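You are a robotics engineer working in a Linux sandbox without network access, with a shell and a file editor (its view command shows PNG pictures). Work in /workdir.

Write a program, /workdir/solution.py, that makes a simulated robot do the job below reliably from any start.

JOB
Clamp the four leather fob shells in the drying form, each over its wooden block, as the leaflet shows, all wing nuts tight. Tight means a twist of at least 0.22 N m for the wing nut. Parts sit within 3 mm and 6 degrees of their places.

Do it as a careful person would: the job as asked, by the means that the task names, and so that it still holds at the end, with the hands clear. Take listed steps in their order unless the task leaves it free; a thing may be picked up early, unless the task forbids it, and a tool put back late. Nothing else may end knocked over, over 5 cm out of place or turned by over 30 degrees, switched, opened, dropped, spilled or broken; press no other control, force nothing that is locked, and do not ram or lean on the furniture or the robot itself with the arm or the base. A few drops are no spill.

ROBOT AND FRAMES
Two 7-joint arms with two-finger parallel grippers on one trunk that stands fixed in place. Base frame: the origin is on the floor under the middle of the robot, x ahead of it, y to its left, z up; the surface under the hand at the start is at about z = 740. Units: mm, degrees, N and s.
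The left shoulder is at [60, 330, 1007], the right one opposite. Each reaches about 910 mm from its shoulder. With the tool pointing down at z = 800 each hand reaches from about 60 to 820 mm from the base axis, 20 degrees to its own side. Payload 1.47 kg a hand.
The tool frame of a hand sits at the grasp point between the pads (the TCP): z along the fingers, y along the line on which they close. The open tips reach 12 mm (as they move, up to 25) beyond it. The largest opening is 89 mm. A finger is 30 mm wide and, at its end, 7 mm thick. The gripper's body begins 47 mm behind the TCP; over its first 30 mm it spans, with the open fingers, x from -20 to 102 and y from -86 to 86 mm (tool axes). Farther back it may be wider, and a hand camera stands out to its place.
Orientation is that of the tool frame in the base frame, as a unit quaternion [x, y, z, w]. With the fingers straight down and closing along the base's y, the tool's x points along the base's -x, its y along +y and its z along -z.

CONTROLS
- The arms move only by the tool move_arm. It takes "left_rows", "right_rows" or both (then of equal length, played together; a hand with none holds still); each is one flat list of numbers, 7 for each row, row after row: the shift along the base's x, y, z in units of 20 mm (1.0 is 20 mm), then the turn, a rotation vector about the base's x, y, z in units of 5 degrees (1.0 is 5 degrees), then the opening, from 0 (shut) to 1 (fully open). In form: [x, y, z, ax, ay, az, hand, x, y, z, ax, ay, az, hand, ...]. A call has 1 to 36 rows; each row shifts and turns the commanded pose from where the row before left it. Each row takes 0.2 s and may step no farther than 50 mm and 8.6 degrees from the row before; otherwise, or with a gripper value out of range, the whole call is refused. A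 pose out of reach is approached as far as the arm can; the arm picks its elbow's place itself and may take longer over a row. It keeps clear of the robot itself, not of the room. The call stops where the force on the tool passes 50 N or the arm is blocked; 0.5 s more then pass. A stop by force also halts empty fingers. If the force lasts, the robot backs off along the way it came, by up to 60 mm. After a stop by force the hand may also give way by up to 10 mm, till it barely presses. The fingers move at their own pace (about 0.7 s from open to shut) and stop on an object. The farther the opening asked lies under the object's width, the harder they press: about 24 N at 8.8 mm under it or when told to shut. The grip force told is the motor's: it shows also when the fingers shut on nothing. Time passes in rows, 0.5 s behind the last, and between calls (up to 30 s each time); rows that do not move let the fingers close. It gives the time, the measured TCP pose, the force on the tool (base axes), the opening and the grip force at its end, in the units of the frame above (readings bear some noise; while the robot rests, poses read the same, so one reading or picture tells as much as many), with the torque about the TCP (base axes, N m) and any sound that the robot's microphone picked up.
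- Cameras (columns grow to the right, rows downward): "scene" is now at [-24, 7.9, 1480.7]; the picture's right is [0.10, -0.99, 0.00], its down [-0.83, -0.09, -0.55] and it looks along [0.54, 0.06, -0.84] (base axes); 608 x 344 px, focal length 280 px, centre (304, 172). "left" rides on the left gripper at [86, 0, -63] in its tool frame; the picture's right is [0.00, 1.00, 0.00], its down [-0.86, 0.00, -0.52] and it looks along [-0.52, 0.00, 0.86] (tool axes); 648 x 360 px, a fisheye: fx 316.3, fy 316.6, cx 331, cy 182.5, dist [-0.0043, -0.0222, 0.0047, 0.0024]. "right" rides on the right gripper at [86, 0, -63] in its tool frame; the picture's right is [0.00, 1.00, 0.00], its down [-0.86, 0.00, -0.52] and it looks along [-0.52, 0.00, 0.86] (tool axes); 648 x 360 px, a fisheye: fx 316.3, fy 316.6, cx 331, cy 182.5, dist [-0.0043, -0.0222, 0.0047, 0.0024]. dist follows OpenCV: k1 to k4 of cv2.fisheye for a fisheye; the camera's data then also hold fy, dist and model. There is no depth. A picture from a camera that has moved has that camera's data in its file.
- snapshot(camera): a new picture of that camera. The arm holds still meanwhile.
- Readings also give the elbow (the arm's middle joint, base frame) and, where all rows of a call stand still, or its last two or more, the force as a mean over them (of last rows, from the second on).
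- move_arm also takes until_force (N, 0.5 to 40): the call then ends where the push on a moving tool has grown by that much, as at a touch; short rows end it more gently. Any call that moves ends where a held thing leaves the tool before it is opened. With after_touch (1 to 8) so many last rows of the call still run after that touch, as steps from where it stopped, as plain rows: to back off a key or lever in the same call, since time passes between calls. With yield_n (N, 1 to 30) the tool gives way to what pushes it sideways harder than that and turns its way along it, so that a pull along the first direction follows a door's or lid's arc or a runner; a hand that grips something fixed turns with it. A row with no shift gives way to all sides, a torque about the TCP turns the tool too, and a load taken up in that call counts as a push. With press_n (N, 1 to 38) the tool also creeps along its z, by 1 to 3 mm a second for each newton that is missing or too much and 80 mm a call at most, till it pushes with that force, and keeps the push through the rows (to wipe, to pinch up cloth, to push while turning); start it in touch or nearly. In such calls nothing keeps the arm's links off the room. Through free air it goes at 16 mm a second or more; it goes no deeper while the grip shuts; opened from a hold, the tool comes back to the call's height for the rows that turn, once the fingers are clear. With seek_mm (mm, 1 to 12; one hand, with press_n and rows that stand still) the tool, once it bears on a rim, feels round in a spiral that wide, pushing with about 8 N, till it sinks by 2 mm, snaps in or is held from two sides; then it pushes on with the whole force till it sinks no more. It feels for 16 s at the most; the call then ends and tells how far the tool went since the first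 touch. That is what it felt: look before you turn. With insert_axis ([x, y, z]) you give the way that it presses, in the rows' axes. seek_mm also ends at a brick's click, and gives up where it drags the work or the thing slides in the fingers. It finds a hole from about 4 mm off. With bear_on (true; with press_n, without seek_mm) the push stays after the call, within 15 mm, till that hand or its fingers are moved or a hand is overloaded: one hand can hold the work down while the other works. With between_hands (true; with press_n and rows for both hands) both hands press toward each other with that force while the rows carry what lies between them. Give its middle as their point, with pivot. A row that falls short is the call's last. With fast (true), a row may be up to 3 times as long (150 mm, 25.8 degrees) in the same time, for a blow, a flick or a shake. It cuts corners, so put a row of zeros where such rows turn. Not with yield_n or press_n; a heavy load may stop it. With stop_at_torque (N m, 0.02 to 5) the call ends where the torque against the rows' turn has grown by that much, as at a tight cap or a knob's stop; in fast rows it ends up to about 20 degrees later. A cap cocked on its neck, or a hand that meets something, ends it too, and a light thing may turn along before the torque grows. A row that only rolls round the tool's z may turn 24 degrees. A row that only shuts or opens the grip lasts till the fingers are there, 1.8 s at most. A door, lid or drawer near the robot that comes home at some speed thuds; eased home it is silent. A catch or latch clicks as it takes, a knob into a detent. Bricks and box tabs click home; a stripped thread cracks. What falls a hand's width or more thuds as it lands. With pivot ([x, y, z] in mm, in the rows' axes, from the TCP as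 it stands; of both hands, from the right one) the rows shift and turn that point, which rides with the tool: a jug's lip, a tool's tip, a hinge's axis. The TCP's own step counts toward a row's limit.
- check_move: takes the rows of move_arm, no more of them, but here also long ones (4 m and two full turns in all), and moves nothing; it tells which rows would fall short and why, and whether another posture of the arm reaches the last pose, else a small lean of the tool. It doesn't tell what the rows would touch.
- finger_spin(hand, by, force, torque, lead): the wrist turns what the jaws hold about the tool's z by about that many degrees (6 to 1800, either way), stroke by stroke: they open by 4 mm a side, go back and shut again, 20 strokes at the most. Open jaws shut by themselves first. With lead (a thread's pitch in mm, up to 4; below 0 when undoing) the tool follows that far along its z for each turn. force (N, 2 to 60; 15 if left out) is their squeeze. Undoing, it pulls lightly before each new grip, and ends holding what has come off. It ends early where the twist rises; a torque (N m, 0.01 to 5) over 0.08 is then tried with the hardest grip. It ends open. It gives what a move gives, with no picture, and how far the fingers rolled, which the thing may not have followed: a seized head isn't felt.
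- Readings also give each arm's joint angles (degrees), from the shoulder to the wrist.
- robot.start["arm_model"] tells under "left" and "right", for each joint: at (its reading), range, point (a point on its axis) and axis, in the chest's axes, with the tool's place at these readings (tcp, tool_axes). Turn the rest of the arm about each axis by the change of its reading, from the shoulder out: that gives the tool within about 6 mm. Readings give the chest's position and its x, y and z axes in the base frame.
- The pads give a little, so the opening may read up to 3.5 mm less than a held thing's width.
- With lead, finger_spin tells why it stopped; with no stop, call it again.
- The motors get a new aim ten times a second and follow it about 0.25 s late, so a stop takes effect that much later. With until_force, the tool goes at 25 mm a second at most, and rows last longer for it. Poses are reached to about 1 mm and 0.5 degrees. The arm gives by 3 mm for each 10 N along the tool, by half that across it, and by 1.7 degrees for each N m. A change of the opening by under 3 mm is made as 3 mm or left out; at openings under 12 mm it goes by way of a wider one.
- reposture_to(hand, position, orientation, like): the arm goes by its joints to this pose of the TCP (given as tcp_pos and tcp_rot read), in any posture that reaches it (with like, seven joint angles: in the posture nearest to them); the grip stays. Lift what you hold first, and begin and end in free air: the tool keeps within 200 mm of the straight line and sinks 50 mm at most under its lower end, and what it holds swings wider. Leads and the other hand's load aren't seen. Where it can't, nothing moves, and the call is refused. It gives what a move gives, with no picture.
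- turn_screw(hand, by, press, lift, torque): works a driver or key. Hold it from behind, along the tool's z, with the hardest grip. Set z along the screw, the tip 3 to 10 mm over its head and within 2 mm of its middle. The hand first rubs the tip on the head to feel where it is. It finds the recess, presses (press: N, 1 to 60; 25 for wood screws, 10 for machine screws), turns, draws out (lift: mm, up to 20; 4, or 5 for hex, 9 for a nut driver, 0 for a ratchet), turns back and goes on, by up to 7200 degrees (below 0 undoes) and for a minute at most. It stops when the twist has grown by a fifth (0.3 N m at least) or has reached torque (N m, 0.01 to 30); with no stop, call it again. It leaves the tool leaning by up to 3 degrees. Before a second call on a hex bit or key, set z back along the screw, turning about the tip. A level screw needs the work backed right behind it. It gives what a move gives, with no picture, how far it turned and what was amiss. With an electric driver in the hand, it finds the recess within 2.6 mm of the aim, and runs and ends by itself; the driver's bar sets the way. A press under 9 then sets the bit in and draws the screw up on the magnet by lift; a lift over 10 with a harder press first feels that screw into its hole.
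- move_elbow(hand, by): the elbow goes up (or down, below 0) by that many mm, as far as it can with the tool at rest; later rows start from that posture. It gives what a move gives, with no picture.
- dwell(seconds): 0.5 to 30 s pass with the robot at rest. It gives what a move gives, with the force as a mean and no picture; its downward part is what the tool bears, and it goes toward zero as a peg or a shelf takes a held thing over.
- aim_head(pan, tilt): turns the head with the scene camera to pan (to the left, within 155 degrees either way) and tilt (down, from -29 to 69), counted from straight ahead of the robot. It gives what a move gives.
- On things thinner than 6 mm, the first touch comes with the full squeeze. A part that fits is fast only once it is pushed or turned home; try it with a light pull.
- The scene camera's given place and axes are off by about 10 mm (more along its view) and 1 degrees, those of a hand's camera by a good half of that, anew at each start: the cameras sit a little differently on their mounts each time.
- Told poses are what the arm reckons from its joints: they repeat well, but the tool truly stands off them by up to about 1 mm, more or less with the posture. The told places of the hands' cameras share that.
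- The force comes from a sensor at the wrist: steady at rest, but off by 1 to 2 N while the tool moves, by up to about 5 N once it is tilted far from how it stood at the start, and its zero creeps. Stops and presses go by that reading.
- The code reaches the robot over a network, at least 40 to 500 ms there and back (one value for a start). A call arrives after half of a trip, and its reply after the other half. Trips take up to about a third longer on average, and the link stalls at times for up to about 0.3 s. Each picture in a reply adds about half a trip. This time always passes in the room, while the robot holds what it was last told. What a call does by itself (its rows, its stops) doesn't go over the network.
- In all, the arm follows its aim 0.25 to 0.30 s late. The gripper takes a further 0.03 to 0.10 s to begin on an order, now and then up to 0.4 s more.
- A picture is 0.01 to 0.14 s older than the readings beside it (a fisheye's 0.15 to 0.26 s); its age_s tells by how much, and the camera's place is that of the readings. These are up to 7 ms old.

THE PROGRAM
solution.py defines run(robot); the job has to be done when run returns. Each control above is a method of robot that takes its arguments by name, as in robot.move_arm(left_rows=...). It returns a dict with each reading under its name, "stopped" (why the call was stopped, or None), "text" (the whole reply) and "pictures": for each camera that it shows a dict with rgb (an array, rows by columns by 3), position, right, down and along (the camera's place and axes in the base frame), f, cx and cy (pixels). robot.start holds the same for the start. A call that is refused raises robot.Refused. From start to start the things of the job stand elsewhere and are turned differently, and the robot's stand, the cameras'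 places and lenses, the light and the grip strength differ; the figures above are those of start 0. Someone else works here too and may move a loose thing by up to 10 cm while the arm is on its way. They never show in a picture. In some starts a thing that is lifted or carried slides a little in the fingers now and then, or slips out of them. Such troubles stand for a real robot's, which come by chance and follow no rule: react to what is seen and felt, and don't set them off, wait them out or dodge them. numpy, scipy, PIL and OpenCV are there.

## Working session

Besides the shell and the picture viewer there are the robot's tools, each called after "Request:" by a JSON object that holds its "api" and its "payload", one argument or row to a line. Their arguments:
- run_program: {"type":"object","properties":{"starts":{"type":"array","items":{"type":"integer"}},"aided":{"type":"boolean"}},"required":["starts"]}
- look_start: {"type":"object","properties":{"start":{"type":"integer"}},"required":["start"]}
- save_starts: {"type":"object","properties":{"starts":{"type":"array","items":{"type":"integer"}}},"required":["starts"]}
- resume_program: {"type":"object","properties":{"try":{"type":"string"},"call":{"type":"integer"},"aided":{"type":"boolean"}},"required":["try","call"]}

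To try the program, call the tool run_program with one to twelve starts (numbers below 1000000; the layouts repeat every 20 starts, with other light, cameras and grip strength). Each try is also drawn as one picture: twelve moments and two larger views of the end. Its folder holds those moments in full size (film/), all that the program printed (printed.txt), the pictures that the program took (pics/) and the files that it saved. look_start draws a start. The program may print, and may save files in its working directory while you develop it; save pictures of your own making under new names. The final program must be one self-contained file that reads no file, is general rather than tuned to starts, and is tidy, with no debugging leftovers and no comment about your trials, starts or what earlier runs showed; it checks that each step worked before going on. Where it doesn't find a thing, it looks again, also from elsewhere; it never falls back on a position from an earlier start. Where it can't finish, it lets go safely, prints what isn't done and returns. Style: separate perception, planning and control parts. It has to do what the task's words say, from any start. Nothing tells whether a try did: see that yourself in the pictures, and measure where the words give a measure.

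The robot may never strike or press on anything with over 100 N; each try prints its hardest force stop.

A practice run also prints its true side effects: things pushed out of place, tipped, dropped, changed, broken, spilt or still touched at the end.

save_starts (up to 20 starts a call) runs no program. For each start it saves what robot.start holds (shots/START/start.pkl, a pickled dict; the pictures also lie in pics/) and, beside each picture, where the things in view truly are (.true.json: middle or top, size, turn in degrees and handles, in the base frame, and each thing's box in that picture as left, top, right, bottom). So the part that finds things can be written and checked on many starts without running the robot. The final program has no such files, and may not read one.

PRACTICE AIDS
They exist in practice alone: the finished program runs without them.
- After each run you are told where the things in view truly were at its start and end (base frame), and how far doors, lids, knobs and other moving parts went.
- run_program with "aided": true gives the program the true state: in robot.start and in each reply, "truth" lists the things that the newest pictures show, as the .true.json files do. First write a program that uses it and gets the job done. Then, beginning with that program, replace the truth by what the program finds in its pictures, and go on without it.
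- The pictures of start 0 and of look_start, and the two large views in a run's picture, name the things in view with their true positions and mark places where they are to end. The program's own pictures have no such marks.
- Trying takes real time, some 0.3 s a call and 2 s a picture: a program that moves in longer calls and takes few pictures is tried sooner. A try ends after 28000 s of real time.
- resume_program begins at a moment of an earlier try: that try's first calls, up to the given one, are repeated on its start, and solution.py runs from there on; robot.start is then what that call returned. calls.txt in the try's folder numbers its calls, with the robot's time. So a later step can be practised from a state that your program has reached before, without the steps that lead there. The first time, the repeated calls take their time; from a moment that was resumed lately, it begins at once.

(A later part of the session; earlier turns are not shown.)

```bash
cd /workdir && cat src/c_perception.py
```

```text
# ======================================================================================
# Perception: shapes are found by colour, then laid onto the edges in the pictures
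# ======================================================================================

CAMERA_MOUNT = pose((86.1, 0, -63), turn(Y, -31.15) @ turn(Z, 90))

# Spreads of a guessed pose: x, y, z in mm, turns about them in degrees.
LOOSE = (10, 10, 5, 8, 8, 15)
LEVEL = (20, 20, 1, 0.01, 0.01, 6)


def blur(image, sigma):
    return cv2.GaussianBlur(image, (0, 0), sigma)


def sample(image, pixels):
    pixels = pixels.astype(np.float32)
    return cv2.remap(image, pixels[..., 0], pixels[..., 1], cv2.INTER_LINEAR, borderMode=cv2.BORDER_REPLICATE)


def fill_hull(image, pixels, value):
    cv2.fillConvexPoly(image, cv2.convexHull(np.round(pixels).astype(np.int32)), value)


def round_kernel(size):
    return cv2.getStructuringElement(cv2.MORPH_ELLIPSE, (size, size))


class Grid:
    """A level map whose columns run along x and whose rows run along y."""

    def __init__(self, low, high, cell):
        self.low, self.cell = np.array(low[:2], float), cell
        self.columns, self.rows = ((np.array(high[:2]) - self.low) / cell + 1).astype(int)

    def pixels(self, points):
        return (np.asarray(points)[..., :2] - self.low) / self.cell

    def places(self, pixels):
        return np.asarray(pixels) * self.cell + self.low

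    def all_places(self, z):
        places = self.places(np.dstack(np.meshgrid(np.arange(self.columns), np.arange(self.rows))))
        return np.dstack([places, np.full(places.shape[:2], z)])


TABLE_HEIGHT = 740.0
WORK_AREA = Grid((330, -450), (800, 450), 5.0)


class Optics:
    """What is learnt about one camera: how it sits on its mount, and how it shows the mat."""

    def __init__(self):
        self.correction = np.eye(4)
        self.mat_samples = []

    def learn_mat(self, tones):
        """Take a sample of the mat's colour from tones of the work area, where it is the least red of large things."""
        colours = tones[tones[:, 0] > np.log(30), 1:]
        if len(colours) > 1000:
            colour = np.median(colours[colours[:, 0] <= np.quantile(colours[:, 0], 0.15)], axis=0)
            for _ in range(3):
                colour = np.median(colours[np.linalg.norm(colours - colour, axis=1) < 0.08], axis=0)
            self.mat_samples.append(colour)

    @property
    def mat_colour(self):
        return np.median(self.mat_samples or [(-0.13, 0.24)], axis=0)


class View:
    """One picture with its camera. The gap of the fingers is given for a hand's camera."""

    def __init__(self, picture, optics, gap=None):
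        axes = np.column_stack([picture["right"], picture["down"], picture["along"]])
        self.told = pose(picture["position"], Rotation.from_matrix(axes).as_matrix())
        self.tool = self.told @ inverse(CAMERA_MOUNT)
        self.optics, self.gap = optics, gap
        self.focal = np.array([picture["f"], picture.get("fy", picture["f"])])
        self.centre = np.array([picture["cx"], picture["cy"]])
        self.fisheye = picture["dist"] if picture.get("model") == "fisheye" else None
        self.rgb = blur(picture["rgb"].astype(np.float32), 0.7)
        self.glare = self.rgb[..., 1] > 245
        self.rgb *= max(95 / (self.rgb.mean() + 1), 1)
        self.size = np.array(self.rgb.shape[1::-1])
        logs = np.log(blur(self.rgb, 0.7) + 4)
        self.tones = np.dstack([logs[..., 1], logs[..., 0] - logs[..., 1], logs[..., 1] - logs[..., 2]])
        if len(optics.mat_samples) < 7:
            tones, known = self.from_above(WORK_AREA, TABLE_HEIGHT)
            optics.learn_mat(tones[known])
        self.tones[..., 1:] -= optics.mat_colour
        self.tones[..., 2] = np.minimum(self.tones[..., 2], BRASS[1])  # Cameras differ widely in how deep yellow shows.

    @property
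    def camera(self):
        return self.told @ self.optics.correction

    @property
    def eye(self):
        return self.camera[:3, 3]

    def project(self, points, camera=None):
        camera = self.camera if camera is None else camera
        seen = (np.asarray(points) - camera[:3, 3]) @ camera[:3, :3]
        if self.fisheye is None:
            return seen[..., :2] / np.maximum(seen[..., 2:], 1) * self.focal + self.centre
        radius = np.linalg.norm(seen[..., :2], axis=-1, keepdims=True) + 1e-9
        angle = np.arctan2(radius, seen[..., 2:])
        bent = angle * np.polyval(np.r_[self.fisheye[::-1], 1], np.minimum(angle, 1.4) ** 2)
        return seen[..., :2] * bent / radius * self.focal + self.centre

    def on_level(self, pixels, z):
        """Where the lines of sight through these pixels meet the level z."""
        plane = (np.asarray(pixels, float) - self.centre) / self.focal
        bent = np.linalg.norm(plane, axis=-1, keepdims=True) + 1e-9
        angle = np.arctan(bent)
        if self.fisheye is not None:
            for _ in range(8):
                angle = bent / np.polyval(np.r_[self.fisheye[::-1], 1], angle ** 2)
        rays = np.concatenate([plane * np.sin(angle) / bent, np.cos(angle)], -1) @ self.camera[:3, :3].T
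        return self.eye + rays * (z - self.eye[2]) / np.minimum(rays[..., 2:], -1e-3)

    def hidden(self, covers=()):
        """Mask of what the picture's border, the fingers and the covers (shape, pose) hide."""
        mask = np.ones(self.size[::-1], np.uint8)
        mask[1:-1, 1:-1] = 0
        bodies = [carry(T, body) for shape, T in covers for body in shape.bodies]
        if self.gap is not None:
            bodies += [carry(self.tool, body) for body in finger_bodies(round(self.gap))]
            columns, rows = np.meshgrid(np.arange(self.size[0]), np.arange(self.size[1]))
            mask[np.hypot(columns - self.centre[0], rows - self.centre[1]) > self.focal[0]] = 1
        for body in bodies:
            fill_hull(mask, self.project(body), 1)
        return cv2.dilate(mask, round_kernel(7)).astype(np.float32)

    def from_above(self, grid, z, covers=()):
        """The tones of the level z on a grid, and where they are known."""
        pixels = self.project(grid.all_places(z))
        return sample(self.tones, pixels), sample(self.hidden(covers), pixels) < 0.5


class Overhead:
    """A view redrawn as from straight above its camera, true to scale on the level z."""

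    def __init__(self, view, grid, z, covers):
        self.eye, self.grid, self.z = view.eye, grid, z
        self.tones, self.known = view.from_above(grid, z, covers)
        scaled = self.tones * np.float32((1, 3, 2))
        dx, dy = (cv2.Sobel(scaled, -1, i, 1 - i) / 8 for i in (1, 0))
        across = [np.linalg.norm(dx * np.cos(a) + dy * np.sin(a), axis=2) for a in np.arange(8) * np.pi / 8]
        edges = [np.tanh(np.maximum(across[k] - across[k - 4], 0) / 0.05).astype(np.float32) for k in range(8)]
        self.edges = np.array([np.where(self.known, blur(cv2.dilate(edge, round_kernel(3)), 0.7), np.float32(0.25))
                               for edge in edges])

    def project(self, points):
        return self.grid.pixels(self.eye + (points - self.eye) * (self.z - self.eye[2]) / (points - self.eye)[..., 2:])

    def likeness(self, colour, radius):
        """How much of the colour there is near each cell, from 0 to 1."""
        like = np.exp(-0.5 * np.square((self.tones[..., 1:] - colour) / 0.09).sum(2)) * self.known
        size = radius / self.grid.cell
        return cv2.dilate(blur(like.astype(np.float32), size / 5), round_kernel(int(size / 3) * 2 + 1))


def edge_normals(corners):
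    sides = np.roll(corners, -1, 0) - corners
    return unit(np.c_[sides[:, 1], -sides[:, 0]])


def mirrors_ceiling(sight, normals):
    """Whether polished faces, seen from the directions `sight`, show the bright ceiling rather than the table."""
    facing = (sight * normals).sum(1)
    return (facing > 0) & (2 * facing * normals[:, 2] > sight[:, 2])


def visible_marks(shape, T, view):
    """The marks that face the view, as rows of point, normal in the picture, and style."""
    points, styles = shape.marks[:, :3], shape.marks[:, 9]
    places, outward, faces = carry(T, points), shape.marks[:, 3:6] @ T[:3, :3].T, shape.marks[:, 6:9] @ T[:3, :3].T
    sight = unit(view.eye - places)
    contrast = np.where(styles == GLINT, 1 * mirrors_ceiling(sight, faces) - mirrors_ceiling(sight, outward), 1)
    tangents = view.project(places + 0.1 * np.cross(faces, outward)) - view.project(places)
    normals = unit(np.c_[-tangents[:, 1], tangents[:, 0]]) * contrast[:, None]
    return np.c_[points, normals, styles][((sight * faces).sum(1) > 0.3) & (contrast != 0)]


def contour(shape, T, view, step=3.0):
    """The shape's edges as the view would show them: points of the shape, normals in the picture, styles."""
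    hulls = []
    for body in shape.drawn:
        pixels = view.project(carry(T, body))
        order = cv2.convexHull(pixels.astype(np.float32), returnPoints=False)[:, 0]
        hulls.append((body[order], pixels[order]))
    rows, from_top = [], (view.eye - T[:3, 3]) @ T[:3, 2] > 0
    for body, (points, corners) in zip(shape.drawn, hulls):
        lengths = np.linalg.norm(np.roll(corners, -1, 0) - corners, axis=1)
        run = np.r_[0, np.cumsum(lengths)]
        along = np.arange(step / 2, run[-1], step)
        side = np.searchsorted(run, along) - 1
        share = ((along - run[side]) / lengths[side])[:, None]
        between = points[side] + share * (np.roll(points, -1, 0) - points)[side]
        pixels = corners[side] + share * (np.roll(corners, -1, 0) - corners)[side]
        outside = np.ones(len(side), bool)
        for _, other in hulls:
            if other is not corners:
                normals = edge_normals(other)
                outside &= (pixels @ normals.T - (other * normals).sum(1)).max(1) > 1
        shown = (outside | (body is shape.dome and from_top)) & (between[:, 2] > shape.sunk_to)
        rows.append(np.c_[between, edge_normals(corners)[side], np.where(outside, OUTLINE, SHADE)][shown])
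    rows.append(visible_marks(shape, T, view))
    rows = np.vstack(rows)
    return rows[:, :3], rows[:, 3:5], rows[:, 5].astype(int)


class Edges:
    """For each visible point of a shape's contour, the best edge of the picture within `reach` pixels."""

    def __init__(self, shape, T, view, hidden, reach):
        points, normals, styles = contour(shape, T, view)
        pixels = view.project(carry(T, points))
        visible = sample(hidden, pixels[:, None])[:, 0] < 0.5 if len(points) else np.zeros(0, bool)
        self.view, self.total = view, len(points)
        self.points, self.normals, self.styles = points[visible], normals[visible], styles[visible]
        self.found, self.strength = pixels[visible], np.zeros(visible.sum())
        if visible.any():
            self._search(reach)

    def _search(self, reach):
        offsets = np.arange(-reach - 2.5, reach + 2.51, 0.5)
        colours = sample(self.view.rgb, self.found[:, None] + offsets[:, None] * self.normals[:, None])
        colours /= colours.mean(1, keepdims=True) + 12
        change = colours[:, 6:-2] - colours[:, 2:-6]
        brighter = change.mean(2)
        hue = np.hypot(change[..., 0] - change[..., 1], 0.7 * (change[..., 1] - change[..., 2]))
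        groove = ((colours[:, 8:] + colours[:, :-8]) / 2 - colours[:, 4:-4]).mean(2)
        slope, contrast = (colours[:, 8:] - colours[:, :-8]).mean(2), np.hypot(brighter, 3 * hue)
        by_style = [contrast, -brighter, 2 * groove, 3 * hue - brighter, brighter, slope]
        response = np.choose(self.styles[:, None], by_style)
        offsets = offsets[4:-4]
        peak = (response[:, 1:-1] >= response[:, :-2]) & (response[:, 1:-1] > response[:, 2:])
        merit = np.where(peak, response[:, 1:-1], 0) * np.exp(-0.5 * (offsets[1:-1] / reach) ** 2)
        best, index = merit.argmax(1) + 1, np.arange(len(merit))
        before, top, after = (response[index, best + k] for k in (-1, 0, 1))
        fine = np.clip((after - before) / (2 * np.maximum(2 * top - before - after, 1e-6)), -1, 1)
        self.found = self.found + (offsets[best] + 0.5 * fine)[:, None] * self.normals
        self.strength = np.where(merit.max(1) > 0, np.clip((top - 0.025) / 0.1, 0, 1), 0)

    def misses(self, T, camera=None):
        return ((self.view.project(carry(T, self.points), camera) - self.found) * self.normals).sum(1)

    def agreement(self, T):
        return np.sqrt(self.strength) * np.exp(-0.5 * (self.misses(T) / np.where(self.styles == SHADE, 2, 1)) ** 2)


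def robust_step(misses, weights, offset, spread, softness):
    """Gauss-Newton step for misses(step), drawn toward -offset with the given spread."""
    step, probe = np.zeros(len(offset)), 0.02
    start = misses(step)
    slopes = np.column_stack([(misses(probe * axis) - start) / probe for axis in np.eye(len(step))])
    prior = np.diag(1 / np.square(np.asarray(spread, float)))
    for _ in range(6):
        weighted = slopes.T * weights / (1 + ((start + slopes @ step) / softness) ** 2)
        step = -np.linalg.solve(weighted @ slopes + prior, weighted @ start + prior @ offset)
    return step


class Sighting:
    """A fitted pose, with the shares of its outer and inner contour that lie on edges of the pictures."""

    def __init__(self, shape, T, quality=0.0, detail=0.0, visible=0.0, sight=Z):
        self.shape, self.pose, self.quality, self.detail, self.visible = shape, T, quality, detail, visible
        self.sight = sight  # The direction from which it was seen, along which the pose is least sure.

    @property
    def centre(self):
        return self.shape.centre(self.pose)

    def moved(self, shift):
        return Sighting(self.shape, shifted(self.pose, shift), self.quality, self.detail, self.visible, self.sight)

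    @property
    def merit(self):
        return self.quality * (0.6 + 0.4 * self.detail) * min(self.visible + 0.4, 1)


def fit(shape, guess, views, spread, reaches=(6, 4, 2, 2), covers=(), axes=np.eye(3), start=None):
    """Lay the shape onto the views. The spread of the guess is given along `axes`."""
    both_axes = np.kron(np.eye(2), axes)
    hidden = [view.hidden(covers) for view in views]
    T = guess if start is None else start
    for reach in reaches:
        edges = [Edges(shape, T, view, mask, reach) for view, mask in zip(views, hidden)]
        weights = np.concatenate([e.strength * np.where(e.styles == SHADE, 0.15, 1) for e in edges])
        step = robust_step(lambda s: np.concatenate([e.misses(nudged(T, both_axes @ s)) for e in edges]),
                           weights, both_axes.T @ difference(T, guess), spread, max(reach / 3, 0.7))
        T = nudged(T, both_axes @ step)
    agreements = [e.agreement(T) for e in edges]
    outer = [a[e.styles < HOLE] for a, e in zip(agreements, edges)]
    inner = np.concatenate([a[e.styles >= HOLE] for a, e in zip(agreements, edges)])
    return Sighting(shape, T, quality=min((a.mean() for a in outer if len(a) >= 10), default=0.0),
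                    detail=inner.mean() if len(inner) >= 10 else 0.8,
                    visible=max(len(e.points) / max(e.total, 1) for e in edges), sight=unit(views[-1].eye - T[:3, 3]))


def fit_thoroughly(shape, guess, views, spread, reaches=(6, 4, 2, 2), **options):
    """fit(), begun anew from jolts of the best pose so far, as edges that lie close are easily mistaken."""
    best = fit(shape, guess, views, spread, reaches, **options)
    jolts = np.diag([1.5, 1.5, 1.5, 7, 7, 7])
    for jolt in np.vstack([jolts, -jolts])[::-1]:
        if best.quality < 0.8:
            other = fit(shape, guess, views, spread, (3, 2, 2), start=nudged(best.pose, jolt), **options)
            best = other if other.merit > best.merit + 0.01 else best
    return best


def tempered(sighting, guess, view, covers):
    """The fitted pose, drawn back to the guess in each direction that only a few, far or slanting edges vouch for."""
    T = sighting.pose
    edges = Edges(sighting.shape, T, view, view.hidden(covers), 2)
    step = robust_step(lambda s: edges.misses(nudged(T, s)), edges.agreement(T), difference(T, guess),
                       (0.2, 0.2, 0.3, 0.01, 0.01, 0.2), softness=100)
    return nudged(T, step)


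def search(shape, sides, view, middle, span, covers=(), count=16, yaws=None):
    """Rough poses, best first, in which the shape may rest on one of the sides within the span round the middle."""
    z, tile = middle[2] + min(shape.middle[2], 7), 64
    cell = 1.4 * (view.eye[2] - z) / view.focal[0]
    margin, tiles = int(2.2 * shape.radius / cell + 8), int(2 * span / cell / tile + 1)
    half = (tiles * tile / 2 + margin) * cell
    grid = Grid(np.subtract(middle, half), np.add(middle, half), cell)
    top = Overhead(view, grid, z, covers)
    likeness = top.likeness(shape.colour, shape.radius)
    windows = np.lib.stride_tricks.sliding_window_view(top.edges, (tile, tile), axis=(1, 2))
    yaw_step = np.clip(np.degrees(4 * cell / shape.radius), 3, 20)
    rests = [shape.resting(turn(Z, yaw) @ swing(side, -Z), middle[2]) for side in sides
             for yaw in np.arange(*(yaws or (0, 360 if any(side[:2]) else shape.period)), yaw_step)]
    best, which = np.zeros(likeness.shape, np.float32), np.zeros(likeness.shape, int)
    for corner in margin + tile * np.array(list(np.ndindex(tiles, tiles))):
        area = np.s_[corner[1]:corner[1] + tile, corner[0]:corner[0] + tile]
        if likeness[area].max() < 0.3:
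            continue
        scores = []
        for rest in rests:
            T = shifted(rest, (*grid.places(corner + tile // 2), 0))
            points, normals, _ = contour(shape, T, top, step=2.0)
            keep = slice(None, None, len(points) // 120 + 1)
            starts = np.round(top.project(carry(T, points[keep]))).astype(int) - tile // 2
            columns, rows = np.clip(starts, 0, np.array(windows.shape[2:0:-1]) - 1).T
            direction = np.round(np.arctan2(normals[keep, 1], normals[keep, 0]) / (np.pi / 8)).astype(int) % 8
            scores.append(windows[direction, rows, columns].mean(0))
        best[area], which[area] = np.max(scores, 0) * np.minimum(likeness[area] / 0.4, 1), np.argmax(scores, 0)
    found = []
    while len(found) < count and best.max() > 0.3:
        row, column = np.unravel_index(best.argmax(), best.shape)
        found.append(shifted(rests[which[row, column]], (*grid.places((column, row)), 0)))
        cv2.circle(best, (int(column), int(row)), int(0.2 * shape.radius / cell + 2), 0, -1)
    return found


def looks_right(sighting, view, covers=(), on_table=False):
    """Whether the picture has the shape's colour within its outline.

    A wing nut shows it only where it glints. A washer may glare, and is no patch of a larger yellow thing.
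    """
    shape, mask = sighting.shape, np.zeros(view.size[::-1], np.uint8)
    for body in shape.bodies:
        fill_hull(mask, view.project(carry(sighting.pose, body)), 1)
    shown = view.hidden(covers) < 0.5
    inside = cv2.erode(mask, round_kernel(3)) > 0
    around = cv2.dilate(mask, round_kernel(31 if shape is WASHER else 15)) > cv2.dilate(mask, round_kernel(7))
    unlike = np.linalg.norm(view.tones[..., 1:] - shape.colour, axis=2)

    def share(pixels, area):
        return np.sum(pixels & area & shown) / max(np.sum(area & shown), 1)

    if shape is WASHER:
        return share((unlike < 0.3) | view.glare, inside) > 0.45 and share(unlike < 0.2, around) < 0.2
    if shape is NUT:
        return share(unlike < 0.14, inside) > 0.15 + 1.5 * on_table * share(unlike < 0.14, around)
    return share(unlike < 0.14, inside) > 0.45


def overlap(a, b):
    """Whether two sightings cannot both be true."""
    if (a.shape is FRAME) != (b.shape is FRAME):
        return False
    return norm((a.centre - b.centre)[:2]) < 0.55 * (a.shape.radius + b.shape.radius)


def distinct(sightings):
    """The best of each group of sightings that overlap."""
    kept = []
    for sighting in sorted(sightings, key=lambda s: -s.merit):
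        if not any(overlap(sighting, other) for other in kept):
            kept.append(sighting)
    return kept


def spot(shapes, view, middle, span, covers, any_side=True, on_table=True):
    """The loose parts that a view shows within the span round the middle, which also gives their level."""
    found = []
    for shape in shapes:
        sides = shape.usual_sides + (shape.other_sides if any_side else ())
        for T in search(shape, sides, view, middle, span, covers):
            sighting = fit(shape, T, [view], LOOSE, (4, 3, 2, 2), covers)
            if sighting.merit > 0.45 and looks_right(sighting, view, covers, on_table):
                found.append(sighting)
    return distinct(found)


def find_large(shape, view, middle, span, covers=(), yaws=None, spread=LEVEL):
    """The base, the frame or the leaflet in a view, or None."""
    guesses = search(shape, shape.usual_sides, view, middle, span, covers, yaws=yaws)
    found = [fit(shape, T, [view], spread, (8, 5, 3, 2), covers) for T in guesses]
    found = [s for s in found if s.merit > 0.4 and looks_right(s, view, covers)]
    return max(found, key=lambda s: s.merit, default=None)


def refit_leaflet(guess, view, covers):
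    """The leaflet's pose from a view of its foot, or the guess if that is not seen well."""
    starts = [guess @ pose((x, y, 0)) for x in (-30, -10, 10) for y in (-15, 15)]
    found = [fit(LEAFLET, guess, [view], (20, 20, 0.01, 0.01, 0.01, 2), (14, 8, 4, 2), covers, start=T) for T in starts]
    best = max(found, key=lambda s: s.quality)
    return best.pose if best.quality > 0.7 else guess


def find_stud(over, base_top, view, covers):
    """How far the stud stands from where it is expected, under the pose `over`."""
    guess = pose((*over[:2, 3], base_top))
    seen = fit_thoroughly(STUD, guess, [view], (0.7, 0.7, 0.1, 0.01, 0.01, 0.01), (3, 2, 2), covers=covers)
    return (seen.pose - guess)[:3, 3] * (1, 1, 0) * (seen.quality > 0.55 and seen.visible > 0.55)


def turned_over(shape, T):
    about_middle = pose(shape.middle, turn(X, 180)) @ pose(-shape.middle)
    return T @ about_middle


def identify(part, views, covers=()):
    """What lies where the part was seen, from close views, or None. Other parts and ways of lying are tried too."""

    def best_of(guesses):
        found = [fit(shape, T, views, LOOSE, (10, 6, 4, 2, 2), covers) for shape, T in guesses]
        found = [s for s in found if norm((s.centre - part.centre)[:2]) < 20 + part.shape.radius]
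        return max(found, key=lambda s: s.merit + 0.03 * (tilt(s.pose) < 35) + 0.05 * (s.shape is part.shape),
                   default=Sighting(part.shape, part.pose))

    best = best_of([(part.shape, part.pose)])
    if best.merit < 0.8:
        foot = (*part.centre[:2], part.shape.bottom(part.pose))
        guesses = [(shape, T) for shape in ([FRAME] if part.shape is FRAME else SMALL_PARTS)
                   for T in search(shape, shape.usual_sides + shape.other_sides, views[-1], foot, 30, count=5)]
        guesses += [(part.shape, shifted(part.pose, nearer * part.sight)) for nearer in (-12, 12, 24)]
        best = best_of([(best.shape, best.pose)] + guesses)
    shape = best.shape
    if (0, 0, 1) in shape.other_sides:
        best = best_of([(shape, best.pose), (shape, turned_over(shape, best.pose))])
    best = fit_thoroughly(best.shape, best.pose, views, LOOSE, (2, 2), covers=covers)
    if best.merit < 0.5 or not any(looks_right(best, view, covers) for view in views):
        return None
    if shape is WASHER and tilt(best.pose) > 90:
        best.pose = turned_over(shape, best.pose)
    return best


def fit_held(shape, grip, view):
    """The held part in the tool frame, given as `grip` before it may have slid or swung between the pads."""
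    guess, axes, pads = view.tool @ grip, view.tool[:3, :3], pose((0, 0, fingertip(view.gap) - 5))
    best = fit_thoroughly(shape, guess, [view], (1, 1.5, 2, 1.5, 4, 3), axes=axes)
    if best.merit < 0.72:
        for swung, slid in itertools.product((0, -12, 12, -25, 25), (0, 4, 9)):
            seed = view.tool @ pads @ pose((0, 0, slid), turn(Y, swung)) @ inverse(pads) @ grip
            other = fit(shape, seed, [view], (3, 1.5, 3, 1.5, 6, 3), axes=axes)
            if other.merit > best.merit + 0.05:
                best = other
    best.pose = inverse(view.tool) @ best.pose
    return best


def fit_in_place(shape, guess, view, covers):
    """A part that is expected in its place on the form."""
    return fit_thoroughly(shape, guess, [view], (1.5, 1.5, 1, 1.5, 1.5, 5), covers=covers)


def fit_on_stud(guess, view):
    """A wing nut on its stud, however far it may have turned from the guess."""
    spread, reaches = (1.5, 1.5, 2, 0.3, 0.3, 10), (10, 6, 4, 2, 2)
    best = fit_thoroughly(NUT, guess, [view], spread, reaches)
    if best.quality < 0.62:
        others = [fit(NUT, guess @ level_pose(0, 0, 0, yaw), [view], spread, reaches) for yaw in range(30, 151, 20)]
        best = max([best] + others, key=lambda s: s.quality + 0.05 * (s is best))
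    return best


def calibrate(views, seen, guess, height_spread):
    """Fit the camera's place on its mount, and the frame's pose, to views in which the frame was `seen`."""
    optics, T = views[0].optics, guess
    edges = [Edges(FRAME, FRAME.twin_nearest(S, T), view, view.hidden(), 3) for view, S in zip(views, seen)]
    for number, softness in enumerate((20, 6, 2, 1, 0.7, 0.7)):
        if number >= 3:
            edges = [Edges(FRAME, T, view, view.hidden(), 3) for view in views]

        def misses(step):
            correction = nudged(optics.correction, step[6:])
            return np.concatenate([e.misses(nudged(T, step[:6]), e.view.told @ correction) for e in edges])

        offset = np.r_[difference(T, guess), difference(optics.correction, np.eye(4))]
        spread = (30, 30, height_spread, 0.005, 0.005, 10, 5, 5, 5, 0.6, 0.6, 0.6)
        step = robust_step(misses, np.concatenate([e.strength for e in edges]), offset, spread, softness)
        T, optics.correction = nudged(T, step[:6]), nudged(optics.correction, step[6:])
    return Sighting(FRAME, T, min(e.agreement(T).mean() for e in edges if len(e.points)), 1.0, 1.0)


BOARD_HEIGHT, UNKNOWN_HEIGHT = 7.0, 30.0


def ground_heights(view, grid, table, covers=()):
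    """How high the ground may be over the table, told by its colour, and where the view shows it."""
    tones, known = view.from_above(grid, table, covers)
    tones = blur(tones, 1.0)
    lit = tones[..., 0] > np.log(20)
    mat = lit & (np.linalg.norm(tones[..., 1:] - MAT, axis=2) < 0.09)
    board = lit & (np.linalg.norm(tones[..., 1:] - WOOD, axis=2) < 0.16)
    heights = np.select([mat, board], [0, BOARD_HEIGHT], UNKNOWN_HEIGHT).astype(np.float32)
    thin_seams_removed = cv2.morphologyEx(heights, cv2.MORPH_OPEN, round_kernel(5))
    return np.maximum(thin_seams_removed, np.minimum(heights, BOARD_HEIGHT)), known


def table_corners(view, grid, table):
    """The corners of the rectangle round the mat."""
    heights, known = ground_heights(view, grid, table)
    mat = cv2.morphologyEx(((heights == 0) & known).astype(np.uint8), cv2.MORPH_OPEN, round_kernel(9))
    _, labels, stats, _ = cv2.connectedComponentsWithStats(mat)
    areas = stats[1:, cv2.CC_STAT_AREA]
    large = np.isin(labels, 1 + np.flatnonzero(areas > 0.05 * areas.max(initial=0)))
    if not large.any():
        return None
    return grid.places(cv2.boxPoints(cv2.minAreaRect(cv2.findNonZero(large.astype(np.uint8)))))
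```

```bash
cd /workdir && cat src/d_planning.py
```

```text
# ======================================================================================
# Planning: where there is room, how a part is held, and the way there
# ======================================================================================

SIDES = {"left": 1, "right": -1}
OTHER = {"left": "right", "right": "left"}
SHOULDER = {side: np.array([60.0, 330.0 * sign, 1007.0]) for side, sign in SIDES.items()}
UPPER_ARM, FOREARM, WRIST_OFFSET, HAND_LENGTH, PEDESTAL_RADIUS = 297.7, 351.2, 76.0, 247.0, 85.0
WRIST_POINTS = box((-45, 45), (-45, 45), (-62, 0), 45)
FINGERS_DOWN = np.diag([1.0, -1.0, -1.0])
WALL_HEIGHT = 2000.0
UPRIGHT = 35  # A part that is tilted less than this stands on its foot.
LEAN_RANGE = (-20, 85)
DETOUR = 60.0  # The cost of putting a part down to take it anew.
ROW_SHIFT, ROW_TURN = 45.0, 8.0


def hand_pose(place, facing, lean=0.0):
    """Fingers down, with the camera on the side `facing`. A lean swings the fingers to that side."""
    return pose(place, turn(Z, facing) @ FINGERS_DOWN @ turn(Y, lean))


def facing_of(tool):
    return azimuth(tool[:3, 1]) + 90


def bearing(side, place):
    return azimuth(np.asarray(place)[:2] - SHOULDER[side][:2])


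def twist_of(side, tool):
    """How far the hand is turned from facing away from its shoulder."""
    return wrap(facing_of(tool) - bearing(side, tool[:3, 3]))


def posture(side, tool):
    """With the elbow up: how near the arm is to its limits of reach, bend and roll (1 is at them), and its wrist."""
    along = tool[:3, 2]
    root = tool[:3, 3] - HAND_LENGTH * along - SHOULDER[side]
    offset = unit(root * (1, 1, 0))
    for _ in range(4):
        wrist = root - WRIST_OFFSET * offset
        stretch = norm(wrist)
        cosine = (FOREARM ** 2 + stretch ** 2 - UPPER_ARM ** 2) / (2 * FOREARM * stretch)
        slope = np.arcsin(wrist[2] / stretch) - np.arccos(min(cosine, 1)) - np.radians(12.75)
        forearm = unit(wrist * (1, 1, 0)) * np.cos(slope) + Z * np.sin(slope)
        offset = unit(forearm - along * (forearm @ along))
    bend, roll = angle_between(forearm, along), azimuth(offset @ tool[:3, :3]) * SIDES[side]
    loads = [(stretch - 560) / 78, (220 - stretch) / 95, (45 - bend) / 27, (roll - 90) / 78, (-roll - 90) / 62]
    return np.maximum(loads, 0), SHOULDER[side] + wrist


@dataclass
class Hold:
    """A part between the fingers: its pose in the tool frame, its width there, and where it lay."""

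    shape: Shape
    grip: np.ndarray
    width: float
    origin: np.ndarray

    def tool_for(self, T):
        return T @ inverse(self.grip)

    @property
    def points(self):
        return carry(self.grip, box(*zip(self.shape.points.min(0), self.shape.points.max(0)), 10))

    @property
    def depth(self):
        """How far the fingertips reach past the part's nearest point."""
        return fingertip(self.width) - carry(self.grip, self.shape.points)[:, 2].min()

    @property
    def upright(self):
        """Whether the part stands about upright when the fingers point down."""
        return angle_between(self.grip[:3, 2], -Z) < UPRIGHT

    def put_down_leans(self):
        """Leans of the hand at which the part, let go, ends upright, or else on its side, or else as it is.

        Yields the detours that are then needed in all, and the leans with their costs.
        """
        up = self.grip[:3, 2]
        righting = (np.degrees(np.arctan2(up[0], -up[2])) + 110) % 360 - 110
        for detours, (best_tilt, slack) in enumerate(filter(None, [(0, self.shape.topple), self.shape.on_side]), 1):
            wanted = righting - best_tilt
            leans = np.unique(np.clip(wanted - np.linspace(0, slack, 5), *LEAN_RANGE))
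            leans = [(lean, 8 * ((wanted - lean) / slack) ** 2) for lean in leans if abs(wanted - lean) < slack + 0.1]
            if leans and abs(up[1]) < 0.5:
                yield detours, leans
        yield 3, [(0.0, 0.0)]


class World:
    """What is known of the table and the things on it."""

    def __init__(self):
        self.table = TABLE_HEIGHT
        self.grid = Grid((-150, -1100), (1400, 1100), 3.0)
        self.ground = np.full((self.grid.rows, self.grid.columns), UNKNOWN_HEIGHT, np.float32)
        self.walls = np.zeros_like(self.ground)
        self.fences = []  # A point and the outward normal of each wall.
        self.corners = self.base = self.leaflet = None
        self.parking = {}  # For each side, where its hand waits while the other one works.
        self.loose = []  # Sightings of the parts that are yet to be fitted.
        self.fitted = {}  # For each filled place, its part's pose in the base's frame.

    def open_places(self, shape):
        return [place for place in PLACES if place.shape is shape and place not in self.fitted]

    def fitted_things(self):
        return [(place.shape, self.base @ T) for place, T in self.fitted.items()]

    def things(self, without=None):
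        large = [(shape, T) for shape, T in ((BASE, self.base), (LEAFLET, self.leaflet)) if T is not None]
        return large + self.fitted_things() + [(s.shape, s.pose) for s in self.loose if s is not without]

    def fence_in(self, corners):
        """Take all beyond the table's sides and far edge for a wall, and mark the arms' pedestals."""
        self.corners, self.walls = corners.astype(np.float32), np.zeros_like(self.ground)
        normals = edge_normals(corners)
        normals *= np.sign(((corners - corners.mean(0)) * normals).sum(1, keepdims=True))
        self.fences = [(corner, normal) for corner, normal in zip(corners, normals) if normal[0] > normals[:, 0].min()]
        places = self.grid.all_places(0)[..., :2]
        self.walls[self.wall_distance(places) < 10] = WALL_HEIGHT
        for shoulder in SHOULDER.values():
            self.walls[np.linalg.norm(places - shoulder[:2], axis=2) < PEDESTAL_RADIUS] = WALL_HEIGHT

    def wall_distance(self, places):
        return np.min([(corner - places) @ normal for corner, normal in self.fences], axis=0, initial=np.inf)

    def map_ground(self, view):
        heights, known = ground_heights(view, self.grid, self.table, self.things())
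        sight = self.grid.all_places(self.table) - view.eye
        known &= np.linalg.norm(sight[..., :2], axis=2) < -1.7 * sight[..., 2]
        self.ground[known] = heights[known]

    def note(self, sightings):
        """Take in newly seen loose parts. Of two accounts of one spot, the clearer stays."""
        self.loose = distinct([part for part in sightings if self.may_be_loose(part)] + self.loose)

    def may_be_loose(self, part):
        """Whether the part is on the table, and is neither a fitted one nor lies where a stud stands."""
        fitted = [part.centre - shape.centre(T) for shape, T in self.fitted_things() if shape is part.shape]
        stud_distance = np.linalg.norm(carry(inverse(self.base), part.centre)[:2] - STUDS, axis=1).min()
        return (cv2.pointPolygonTest(self.corners, part.centre[:2].tolist(), True) > -15
                and not any(norm(offset[:2]) < 8 and offset[2] < 6 for offset in fitted)
                and (stud_distance > 9 or tilt(part.pose) < UPRIGHT))

    def forget(self, part):
        self.loose = [s for s in self.loose if s is not part]

    def vacate(self, part):
        """Note that a loose part has been picked up, which leaves the ground under it bare."""
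        self.forget(part)
        height = BOARD_HEIGHT * (part.shape.bottom(part.pose) > self.table + BOARD_HEIGHT / 2)
        bare = np.zeros_like(self.ground)
        fill_hull(bare, self.grid.pixels(carry(part.pose, part.shape.points)), 1)
        self.ground[bare > 0] = height

    def over_form(self, point):
        return np.all(np.abs(carry(inverse(self.base), point)[:2]) < BASE.points.max(0)[:2])

    @property
    def form_top(self):
        """The middle of the base's top face, or of the frame's once that is on."""
        return self.base[:3, 3] + Z * FRAME_TOP * (STEPS["frame"][0] in self.fitted)


class Relief:
    """The heights of all that a hand might meet: `close` for the fingers, `wide` with a margin all round."""

    def __init__(self, world, without=None):
        self.world, self.grid = world, world.grid
        things = np.zeros_like(world.ground)
        bodies = [carry(T, body) for shape, T in world.things(without) for body in shape.bodies]
        for body in sorted(bodies, key=lambda points: points[:, 2].max()):
            fill_hull(things, self.grid.pixels(body), float(body[:, 2].max() - world.table))
        boards = np.minimum(world.ground, BOARD_HEIGHT)
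        self.close = world.table + np.maximum(cv2.dilate(things, round_kernel(3)), boards)
        self.wide = world.table + cv2.dilate(np.maximum.reduce([things, world.ground, world.walls]), round_kernel(7))

    def heights_under(self, points, heights):
        cells = np.clip(np.round(self.grid.pixels(points)).astype(int), 0, (self.grid.columns - 1, self.grid.rows - 1))
        return heights[cells[..., 1], cells[..., 0]]

    def room(self, points, heights):
        return (points[:, 2] - self.heights_under(points, heights)).min()

    def arm_room(self, tool, wrist, more_points=np.zeros((0, 3))):
        points = np.vstack([carry(tool, HAND_POINTS), carry(tool, more_points), wrist + WRIST_POINTS])
        return self.room(points, self.wide)

    def crowds(self, side, tool, wrist):
        """Whether the hand comes near the other arm, which is parked over the line from its shoulder to its hand."""
        other = OTHER[side]
        parked = np.linspace(SHOULDER[other], self.world.parking[other][:3, 3], 10)[:, None, :2]
        hand = np.array([tool[:3, 3], carry(tool, (0, 0, -HAND_LENGTH)), wrist])[:, :2]
        distances = np.linalg.norm(parked - hand, axis=2)
        return distances.min() < 220 or distances[0, 0] < 280 or SIDES[side] * tool[1, 3] < -230

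    def cost(self, side, tool):
        """How awkward the pose is for the arm; infinite if it is out of reach or there is no room for the hand."""
        loads, wrist = posture(side, tool)
        room = self.arm_room(tool, wrist) if loads.max() <= 1 and not self.crowds(side, tool, wrist) else -1
        elbow_room = self.world.wall_distance(wrist[:2])
        strain = loads.sum() + 20 * np.sum(loads ** 5)
        return strain + max(25 - room, 0) / 3 + max(220 - elbow_room, 0) / 12 if room >= 0 else np.inf

    def free_spots(self, radius, spacing=14):
        """Places on the mat with nothing within the radius."""
        distance = cv2.distanceTransform((self.wide <= self.world.table).astype(np.uint8), cv2.DIST_L2, 3)
        rows, columns = np.nonzero(distance[::spacing, ::spacing] * self.grid.cell > radius)
        return self.grid.places(np.c_[columns, rows] * spacing)


def cheapest(options):
    """Of tuples that begin with a cost, the cheapest that is possible, or None."""
    return min((option for option in options if option[0] < np.inf), key=lambda option: option[0], default=None)


def rows_between(a, b):
    step = difference(b, a)
    return int(np.ceil(max(norm(step[:3]) / ROW_SHIFT, norm(step[3:]) / ROW_TURN)))


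def blend(side, start, goal):
    """Poses from start to goal that keep off the shoulder and never wind the wrist through its limit."""
    ends = (start, goal)
    twists = np.array([twist_of(side, T) for T in ends])
    leans = np.array([to_rotvec(hand_pose(0, facing_of(T))[:3, :3].T @ T[:3, :3]) for T in ends])
    inner = min(280, *(norm(T[:2, 3] - SHOULDER[side][:2]) for T in ends))
    turned = abs(twists[1] - twists[0] + wrap(bearing(side, goal[:3, 3]) - bearing(side, start[:3, 3])))
    count = max(rows_between(start, goal), int(np.hypot(turned, norm(leans[1] - leans[0])) / ROW_TURN + 1))
    poses = []
    for share in np.linspace(0, 1, count + 1):
        weights = np.array([1 - share, share])
        place = weights @ [start[:3, 3], goal[:3, 3]]
        outward = (place - SHOULDER[side]) * (1, 1, 0)
        place += unit(outward) * max(inner - norm(outward), 0)
        poses.append(hand_pose(place, bearing(side, place) + weights @ twists) @ pose(0, from_rotvec(weights @ leans)))
    return poses


def drawn_in(side, tool, by):
    """The pose with the fingers straight down, nearer to the shoulder by that much."""
    outward = (tool[:3, 3] - SHOULDER[side]) * (1, 1, 0)
    return hand_pose(tool[:3, 3] - unit(outward) * min(by, norm(outward) - 280), facing_of(tool))


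def route(side, start, goal, carried, relief, margin=15.0):
    """Poses that take the tool and the carried points up, across and down again."""
    allowed = max(1.05, *(posture(side, T)[0].max() for T in (start, goal)))
    ceiling = max(start[2, 3], goal[2, 3], relief.world.table + 260)
    options = []
    for by in (None, 0, 120, 260):
        stations = [start, goal] if by is None else [start, drawn_in(side, start, by), drawn_in(side, goal, by), goal]
        way = [T for a, b in zip(stations, stations[1:]) for T in blend(side, a, b)]
        needs = np.array([T[2, 3] + margin - relief.arm_room(T, posture(side, T)[1], carried) for T in way])
        level = needs[needs <= ceiling].max(initial=0)
        way = [shifted(T, Z * max(level - T[2, 3], 0)) for T in way]
        faults = np.sum(needs > ceiling) + sum(posture(side, T)[0].max() > allowed for T in way)
        options.append((100 * faults + len(way) + level / 20, way))
    way = cheapest(options)[1]
    rise = way[:1] * 2 if rows_between(start, way[0]) and way[0][2, 3] > start[2, 3] + 2 else []
    descent = [way[-1], goal] if way[-1][2, 3] > goal[2, 3] + 2 else [goal]
    return rise + way[1:-1] + (way[-1:] if len(descent) > 1 else []) + descent


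def parking(side, relief):
    """A pose that leaves the form and the scene camera's view free."""
    headings = SIDES[side] * np.arange(25, -6, -10)
    poses = [hand_pose((*(SHOULDER[side] + 350 * heading_vector(h))[:2], 980), h) for h in headings]
    beside = box((-60, 60), (-130, 130), (0, 0), 20)
    return next((T for T in poses if relief.room(carry(T, beside), relief.wide) > 0), poses[-1])


def clear_of_table(side, tool, world):
    """A pose over all things, from which the arm can swing to its parking place."""
    heading = min(bearing(side, tool[:3, 3]), bearing(side, world.parking[side][:3, 3]), key=lambda h: SIDES[side] * h)
    place = SHOULDER[side] + np.clip(norm((tool[:3, 3] - SHOULDER[side])[:2]), 380, 520) * heading_vector(heading)
    return hand_pose((*place[:2], world.table + 190), heading + twist_of(side, tool))


def aimed(target, distance, facing, lean):
    """The tool's pose when its camera looks at the target from that distance."""
    camera = hand_pose(0, facing, lean) @ CAMERA_MOUNT
    return hand_pose(np.asarray(target) - camera[:3, 3] - distance * camera[:3, 2], facing, lean)


def viewpoint(side, relief, target, distance, facing, lean=0.0):
    """Cost and pose for a look at the target, as near to the facing and lean as is easy, or None."""
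    options = []
    for turned, leaned in itertools.product(range(-180, 180, 30), (0, 15, -15, 30, 45)):
        tool = aimed(target, distance, facing + turned, lean + leaned)
        fingers_free = relief.room(carry(tool, finger_points(FULL_GAP)), relief.wide) > 10
        options.append((relief.cost(side, tool) + abs(turned) / 20 + abs(leaned) / 4 if fingers_free else np.inf, tool))
    return cheapest(options)


def side_step(side, relief, tool, distance=75.0):
    """A pose beside this one for a second look."""
    steps = [tool[:3, :3] @ direction * (1, 1, 0) for direction in (Y, -Y, (Y - X) / 1.4, (-Y - X) / 1.4)]
    poses = [shifted(tool, distance * step) for step in steps]
    return (cheapest((relief.cost(side, T) + k / 2, T) for k, T in enumerate(poses)) or (0, tool))[1]


@dataclass
class Grasp:
    side: str
    tool: np.ndarray
    hold: Hold
    opening: float
    cost: float
    cramped: float  # The share of the cost that comes from things under the fingers.
    detours: int = 0


@dataclass
class Drag:
    """A slide of a part under the tips of the shut fingers."""

    side: str
    tool: np.ndarray
    shift: np.ndarray
    cramped: float  # As that of the grasp which it makes possible.


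def pinch(part, approach, height, ahead, lean):
    """The tool's pose and the part's width, for fingers that go along the approach's z to a height over the foot."""
    local = carry(inverse(approach) @ part.pose, part.shape.points)
    depth = local[:, 2].max() - height
    between = local[(np.abs(local[:, 0] - ahead) < 15) & (local[:, 2] < depth), 1]
    width, middle = np.ptp(between), (between.min() + between.max()) / 2
    tip = pose((ahead, middle, depth - 5 * abs(np.sin(np.radians(lean)))), turn(Y, lean))
    return approach @ tip @ pose((10 * np.sign(lean), 0, -fingertip(width))), width


def holds(part):
    """Cost, tool pose and width for each way to take the part so that it sits firmly between the pads."""
    shape, T = part.shape, part.pose
    standing = tilt(T) < (10 if shape is WASHER else UPRIGHT)
    if shape in (FRAME, WASHER):
        styles = [(0, 0, 0), (0, 25, 14), (0, -18, 14)] if shape is WASHER else [(0, 0, 0)]
    elif standing:
        styles = [(0, 0, 0), (0.35, 0, 10), (-0.35, 0, 10), (0, 25, 14), (0, -18, 14)]
    else:
        styles = [(0.8 if tilt(T) < 135 else 0, 0, 0), (0.4, -30, 18), (0, 0, 14), (0, 25, 14)]
    closings = [(T[:3, :3] @ heading_vector(heading), cost) for heading, cost in shape.closings]
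    if shape in (NUT, WASHER) and not standing:
        closings = [(unit(T[:3, 0] * (1, 1, 0) if shape is NUT else np.cross(Z, T[:3, 2])), 0)]
    elif UPRIGHT <= tilt(T) < 135:
        closings.append((unit(T[:3, 2] * (1, 1, 0)), 10))
    height = shape.grip_height + FLANGE * (shape.dome is not None) if standing else 0.5
    for (across, cost), sign, (offset, lean, more) in itertools.product(closings, (1, -1), styles):
        if abs(across[2]) < 0.6:
            down = -T[:3, 2] if standing else unit(across * across[2] - Z)
            axes = np.column_stack([np.cross(sign * across, down), sign * across, down])
            approach = pose(carry(T, shape.waist if standing else shape.middle), axes)
            length = np.ptp(carry(T, shape.points) @ axes[:, 0])
            yield cost + more, *pinch(part, approach, height, offset * length / 2, lean)


def plan_placing(side, hold, place, relief, bias=lambda side, tool: 0):
    """Cost and pose in the base's frame for putting the held part straight into its place, or None."""
    if not hold.upright:
        return None
    tools = [hold.tool_for(relief.world.base @ T) for T in place.poses()]
    return cheapest((relief.cost(side, tool) + bias(side, tool), T) for tool, T in zip(tools, place.poses()))


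def stand_off(place, tool):
    """From where a held part is lined up with its place, so that it hides little of what guides it."""
    behind = 12 * heading_vector(facing_of(tool)) if place.on_stud else 90 * X * (place.shape is FRAME)
    return Z * (place.entry + 20) - behind


def possible_grasps(part, ways, relief, bias):
    """The ways of holding the part that an arm can carry out, cheapest first. The relief leaves the part out."""
    grasps = []
    for (cost, tool, width), side in itertools.product(ways, SIDES):
        cost += relief.cost(side, tool) + bias(side, tool) if width < FULL_GAP - 8 else np.inf
        if cost < np.inf:
            hold = Hold(part.shape, inverse(tool) @ part.pose, width, part.pose)
            openings = np.minimum(width + np.array([16, 12, 8]), FULL_GAP)
            lost = np.maximum([-relief.room(carry(tool, finger_points(gap)), relief.close) for gap in openings], 0)
            cramped = (0, 2, 4) + 0.7 * lost + 4 * np.maximum(lost - 5, 0) + 20 * np.minimum(lost / hold.depth, 1) ** 2
            grasps.append(Grasp(side, tool, hold, openings[cramped.argmin()], cost + cramped.min(), cramped.min()))
    return sorted(grasps, key=lambda grasp: grasp.cost)


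def plan_grasp(part, place, relief, bias=lambda side, tool: 0):
    """The best way to take the part for this place, or None."""
    best = None
    for grasp in possible_grasps(part, holds(part), relief, bias):
        if best is None or grasp.cost < best.cost:
            placing = plan_placing(grasp.side, grasp.hold, place, relief)
            grasp.detours = 0 if placing else next(grasp.hold.put_down_leans())[0]
            grasp.cost += placing[0] if placing else DETOUR * grasp.detours
            best = grasp if best is None or grasp.cost < best.cost else best
    return best


def plan_drag(part, place, relief, bias):
    """How to slide an awkwardly lying part to where it is more easily taken, or None."""
    points = carry(part.pose, part.shape.points)
    top = np.r_[part.centre[:2], points[:, 2].max()]
    core = (points[::5] + part.centre) / 2
    level = min(relief.heights_under(top, relief.close), points[:, 2].min() + 4)
    ends = []
    for heading, distance in itertools.product(range(0, 360, 15), (20, 32, 45)):
        shift = distance * heading_vector(heading)
        track = relief.heights_under(core + np.linspace(0, shift, 10)[:, None], relief.close) - level
        grasp = track.min() > -BOARD_HEIGHT - 1 and plan_grasp(part.moved(shift), place, relief)
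        if grasp:
            ends.append((grasp.cost + distance / 5 + 60 * np.maximum(track, 0).mean(), shift, grasp.cramped))
    for _, shift, cramped in sorted(ends, key=lambda end: end[0])[:6]:
        options = []
        for side, facing, lean in itertools.product(SIDES, range(0, 360, 15), (0, 25, -20)):
            tool = hand_pose(top, facing, lean) @ pose((13 * np.sign(lean), 0, -fingertip(0)))
            way = [shifted(tool, share * shift) for share in (0, 0.5, 1)]
            lost = max(2 - relief.room(carry(T, finger_points(0)), relief.close) for T in way)
            cost = max(relief.cost(side, T) for T in way) + bias(side, tool) if lost < 8 else np.inf
            options.append((cost + 3 * max(lost, 0) + abs(lean) / 3, Drag(side, tool, shift, cramped)))
        if cheapest(options):
            return cheapest(options)[1]
    return None


def run_up(tool, gap, least, relief):
    """The pose, at least so far back along the fingers, from which they have to feel their way in."""
    starts = [tool @ pose((0, 0, -back)) for back in np.arange(least, least + 45, 3)]
    return next((T for T in starts if relief.room(carry(T, finger_points(gap)), relief.close) > 2), starts[-1])


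def settled(shape, T, level):
    """How a part that is let go in this pose comes to lie."""
    up = T[:3, 2]
    lies = Z if tilt(T) < shape.topple + 1 else unit(up * (1, 1, 0)) if shape.on_side and tilt(T) < 135 else -Z
    return shape.resting(swing(up, lies) @ T[:3, :3], level, shape.centre(T))


def put_down_spots(side, tool, hold, relief):
    """Points of free mat within the hand's reach, near to it and to the form; failing that, where the part lay."""
    world, shape = relief.world, hold.shape
    for spare in (22, 8):
        spots = [spot for spot in at_height(relief.free_spots(shape.radius + spare), world.table)
                 if relief.cost(side, hand_pose(spot + 30 * Z, bearing(side, spot))) < np.inf]
        if len(spots) >= 3:
            return sorted(spots, key=lambda spot: norm(spot - tool[:3, 3]) + norm(spot - world.base[:3, 3]))[:40]
    return spots + [np.r_[shape.centre(hold.origin)[:2], shape.bottom(hold.origin)]]


def plan_put_down(side, tool, hold, place, relief):
    """The tool's pose for setting the held part down, so that it can be taken better, or None."""
    world, shape, fingers = relief.world, hold.shape, finger_points(hold.width)
    spots, plans = put_down_spots(side, tool, hold, relief), []
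    for detours, leans in hold.put_down_leans():
        options = []
        for (lean, cost), spot, twist in itertools.product(leans, spots, range(-140, 141, 20)):
            turned = hand_pose(0, bearing(side, spot) + twist, lean) @ hold.grip
            goal = hold.tool_for(shape.resting(turned[:3, :3], spot[2], spot))
            drop = max(spot[2] - carry(goal, fingers)[:, 2].min(), 0)
            if shape is not NUT:  # That one would tumble.
                drop = max(spot[2] + 8 - carry(goal, HAND_POINTS)[:, 2].min(), drop)
            goal = shifted(goal, Z * drop)
            way = (apart(goal, tool) + apart(goal, world.base)) / 150 + abs(twist - twist_of(side, tool)) / 90
            options.append((relief.cost(side, goal) + cost + drop + way, goal))
        for rank, (cost, goal) in enumerate(sorted(options, key=lambda option: option[0])[:120]):
            if cost == np.inf or (rank > 15 and plans and cheapest(plans)[0] < DETOUR * detours):
                break
            grasp = plan_grasp(Sighting(shape, settled(shape, goal @ hold.grip, world.table)), place, relief)
            plans.append((cost + (grasp.cost if grasp else 5 * DETOUR), goal))
        if plans and cheapest(plans)[0] < DETOUR * detours:
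            break
    return cheapest(plans)[1] if plans else None


@dataclass
class NutGrip:
    """A way to hold a wing nut on its stud."""

    facing: float  # Of the hand, from the line of the wings.
    width: float
    height: float  # Of the fingertips over the base.


BY_TIPS = NutGrip(90, WING_SPAN, WASHER_TOP + HUB_HEIGHT)
BY_FLATS = NutGrip(0, WING_THICKNESS + 1, STUD_HEIGHT + 2)


def turning_pose(stud, facing, grip=BY_TIPS):
    """The hand on a wing nut; `stud` is the stud's point in the base's top face."""
    return hand_pose(stud + Z * (grip.height + fingertip(grip.width)), facing)


def plan_strokes(place, relief, bias=lambda side, tool: 0):
    """Cost, side and the facing at which the half turns of a wing nut end, or None."""
    stud = carry(relief.world.base, place.pose[:3, 3] * (1, 1, 0))
    options = []
    for side, twist in itertools.product(SIDES, range(-150, -29, 20)):
        sweep = [turning_pose(stud, bearing(side, stud) + twist + more) for more in range(0, 181, 20)]
        options.append((max(relief.cost(side, T) for T in sweep) + bias(side, sweep[0]), side, facing_of(sweep[0])))
    return cheapest(options)


def plan_pull(world):
    """How far the base has to come toward the robot so that the hands can work at all of its studs."""
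    for distance in range(0, 41, 5):
        moved = copy.copy(world)
        moved.base = shifted(world.base, -X * distance)
        relief = Relief(moved)
        plans = [plan_strokes(place, relief) for place in STEPS["wing nuts"]]
        if all(plan and plan[0] < 6 for plan in plans):
            break
    return distance
```

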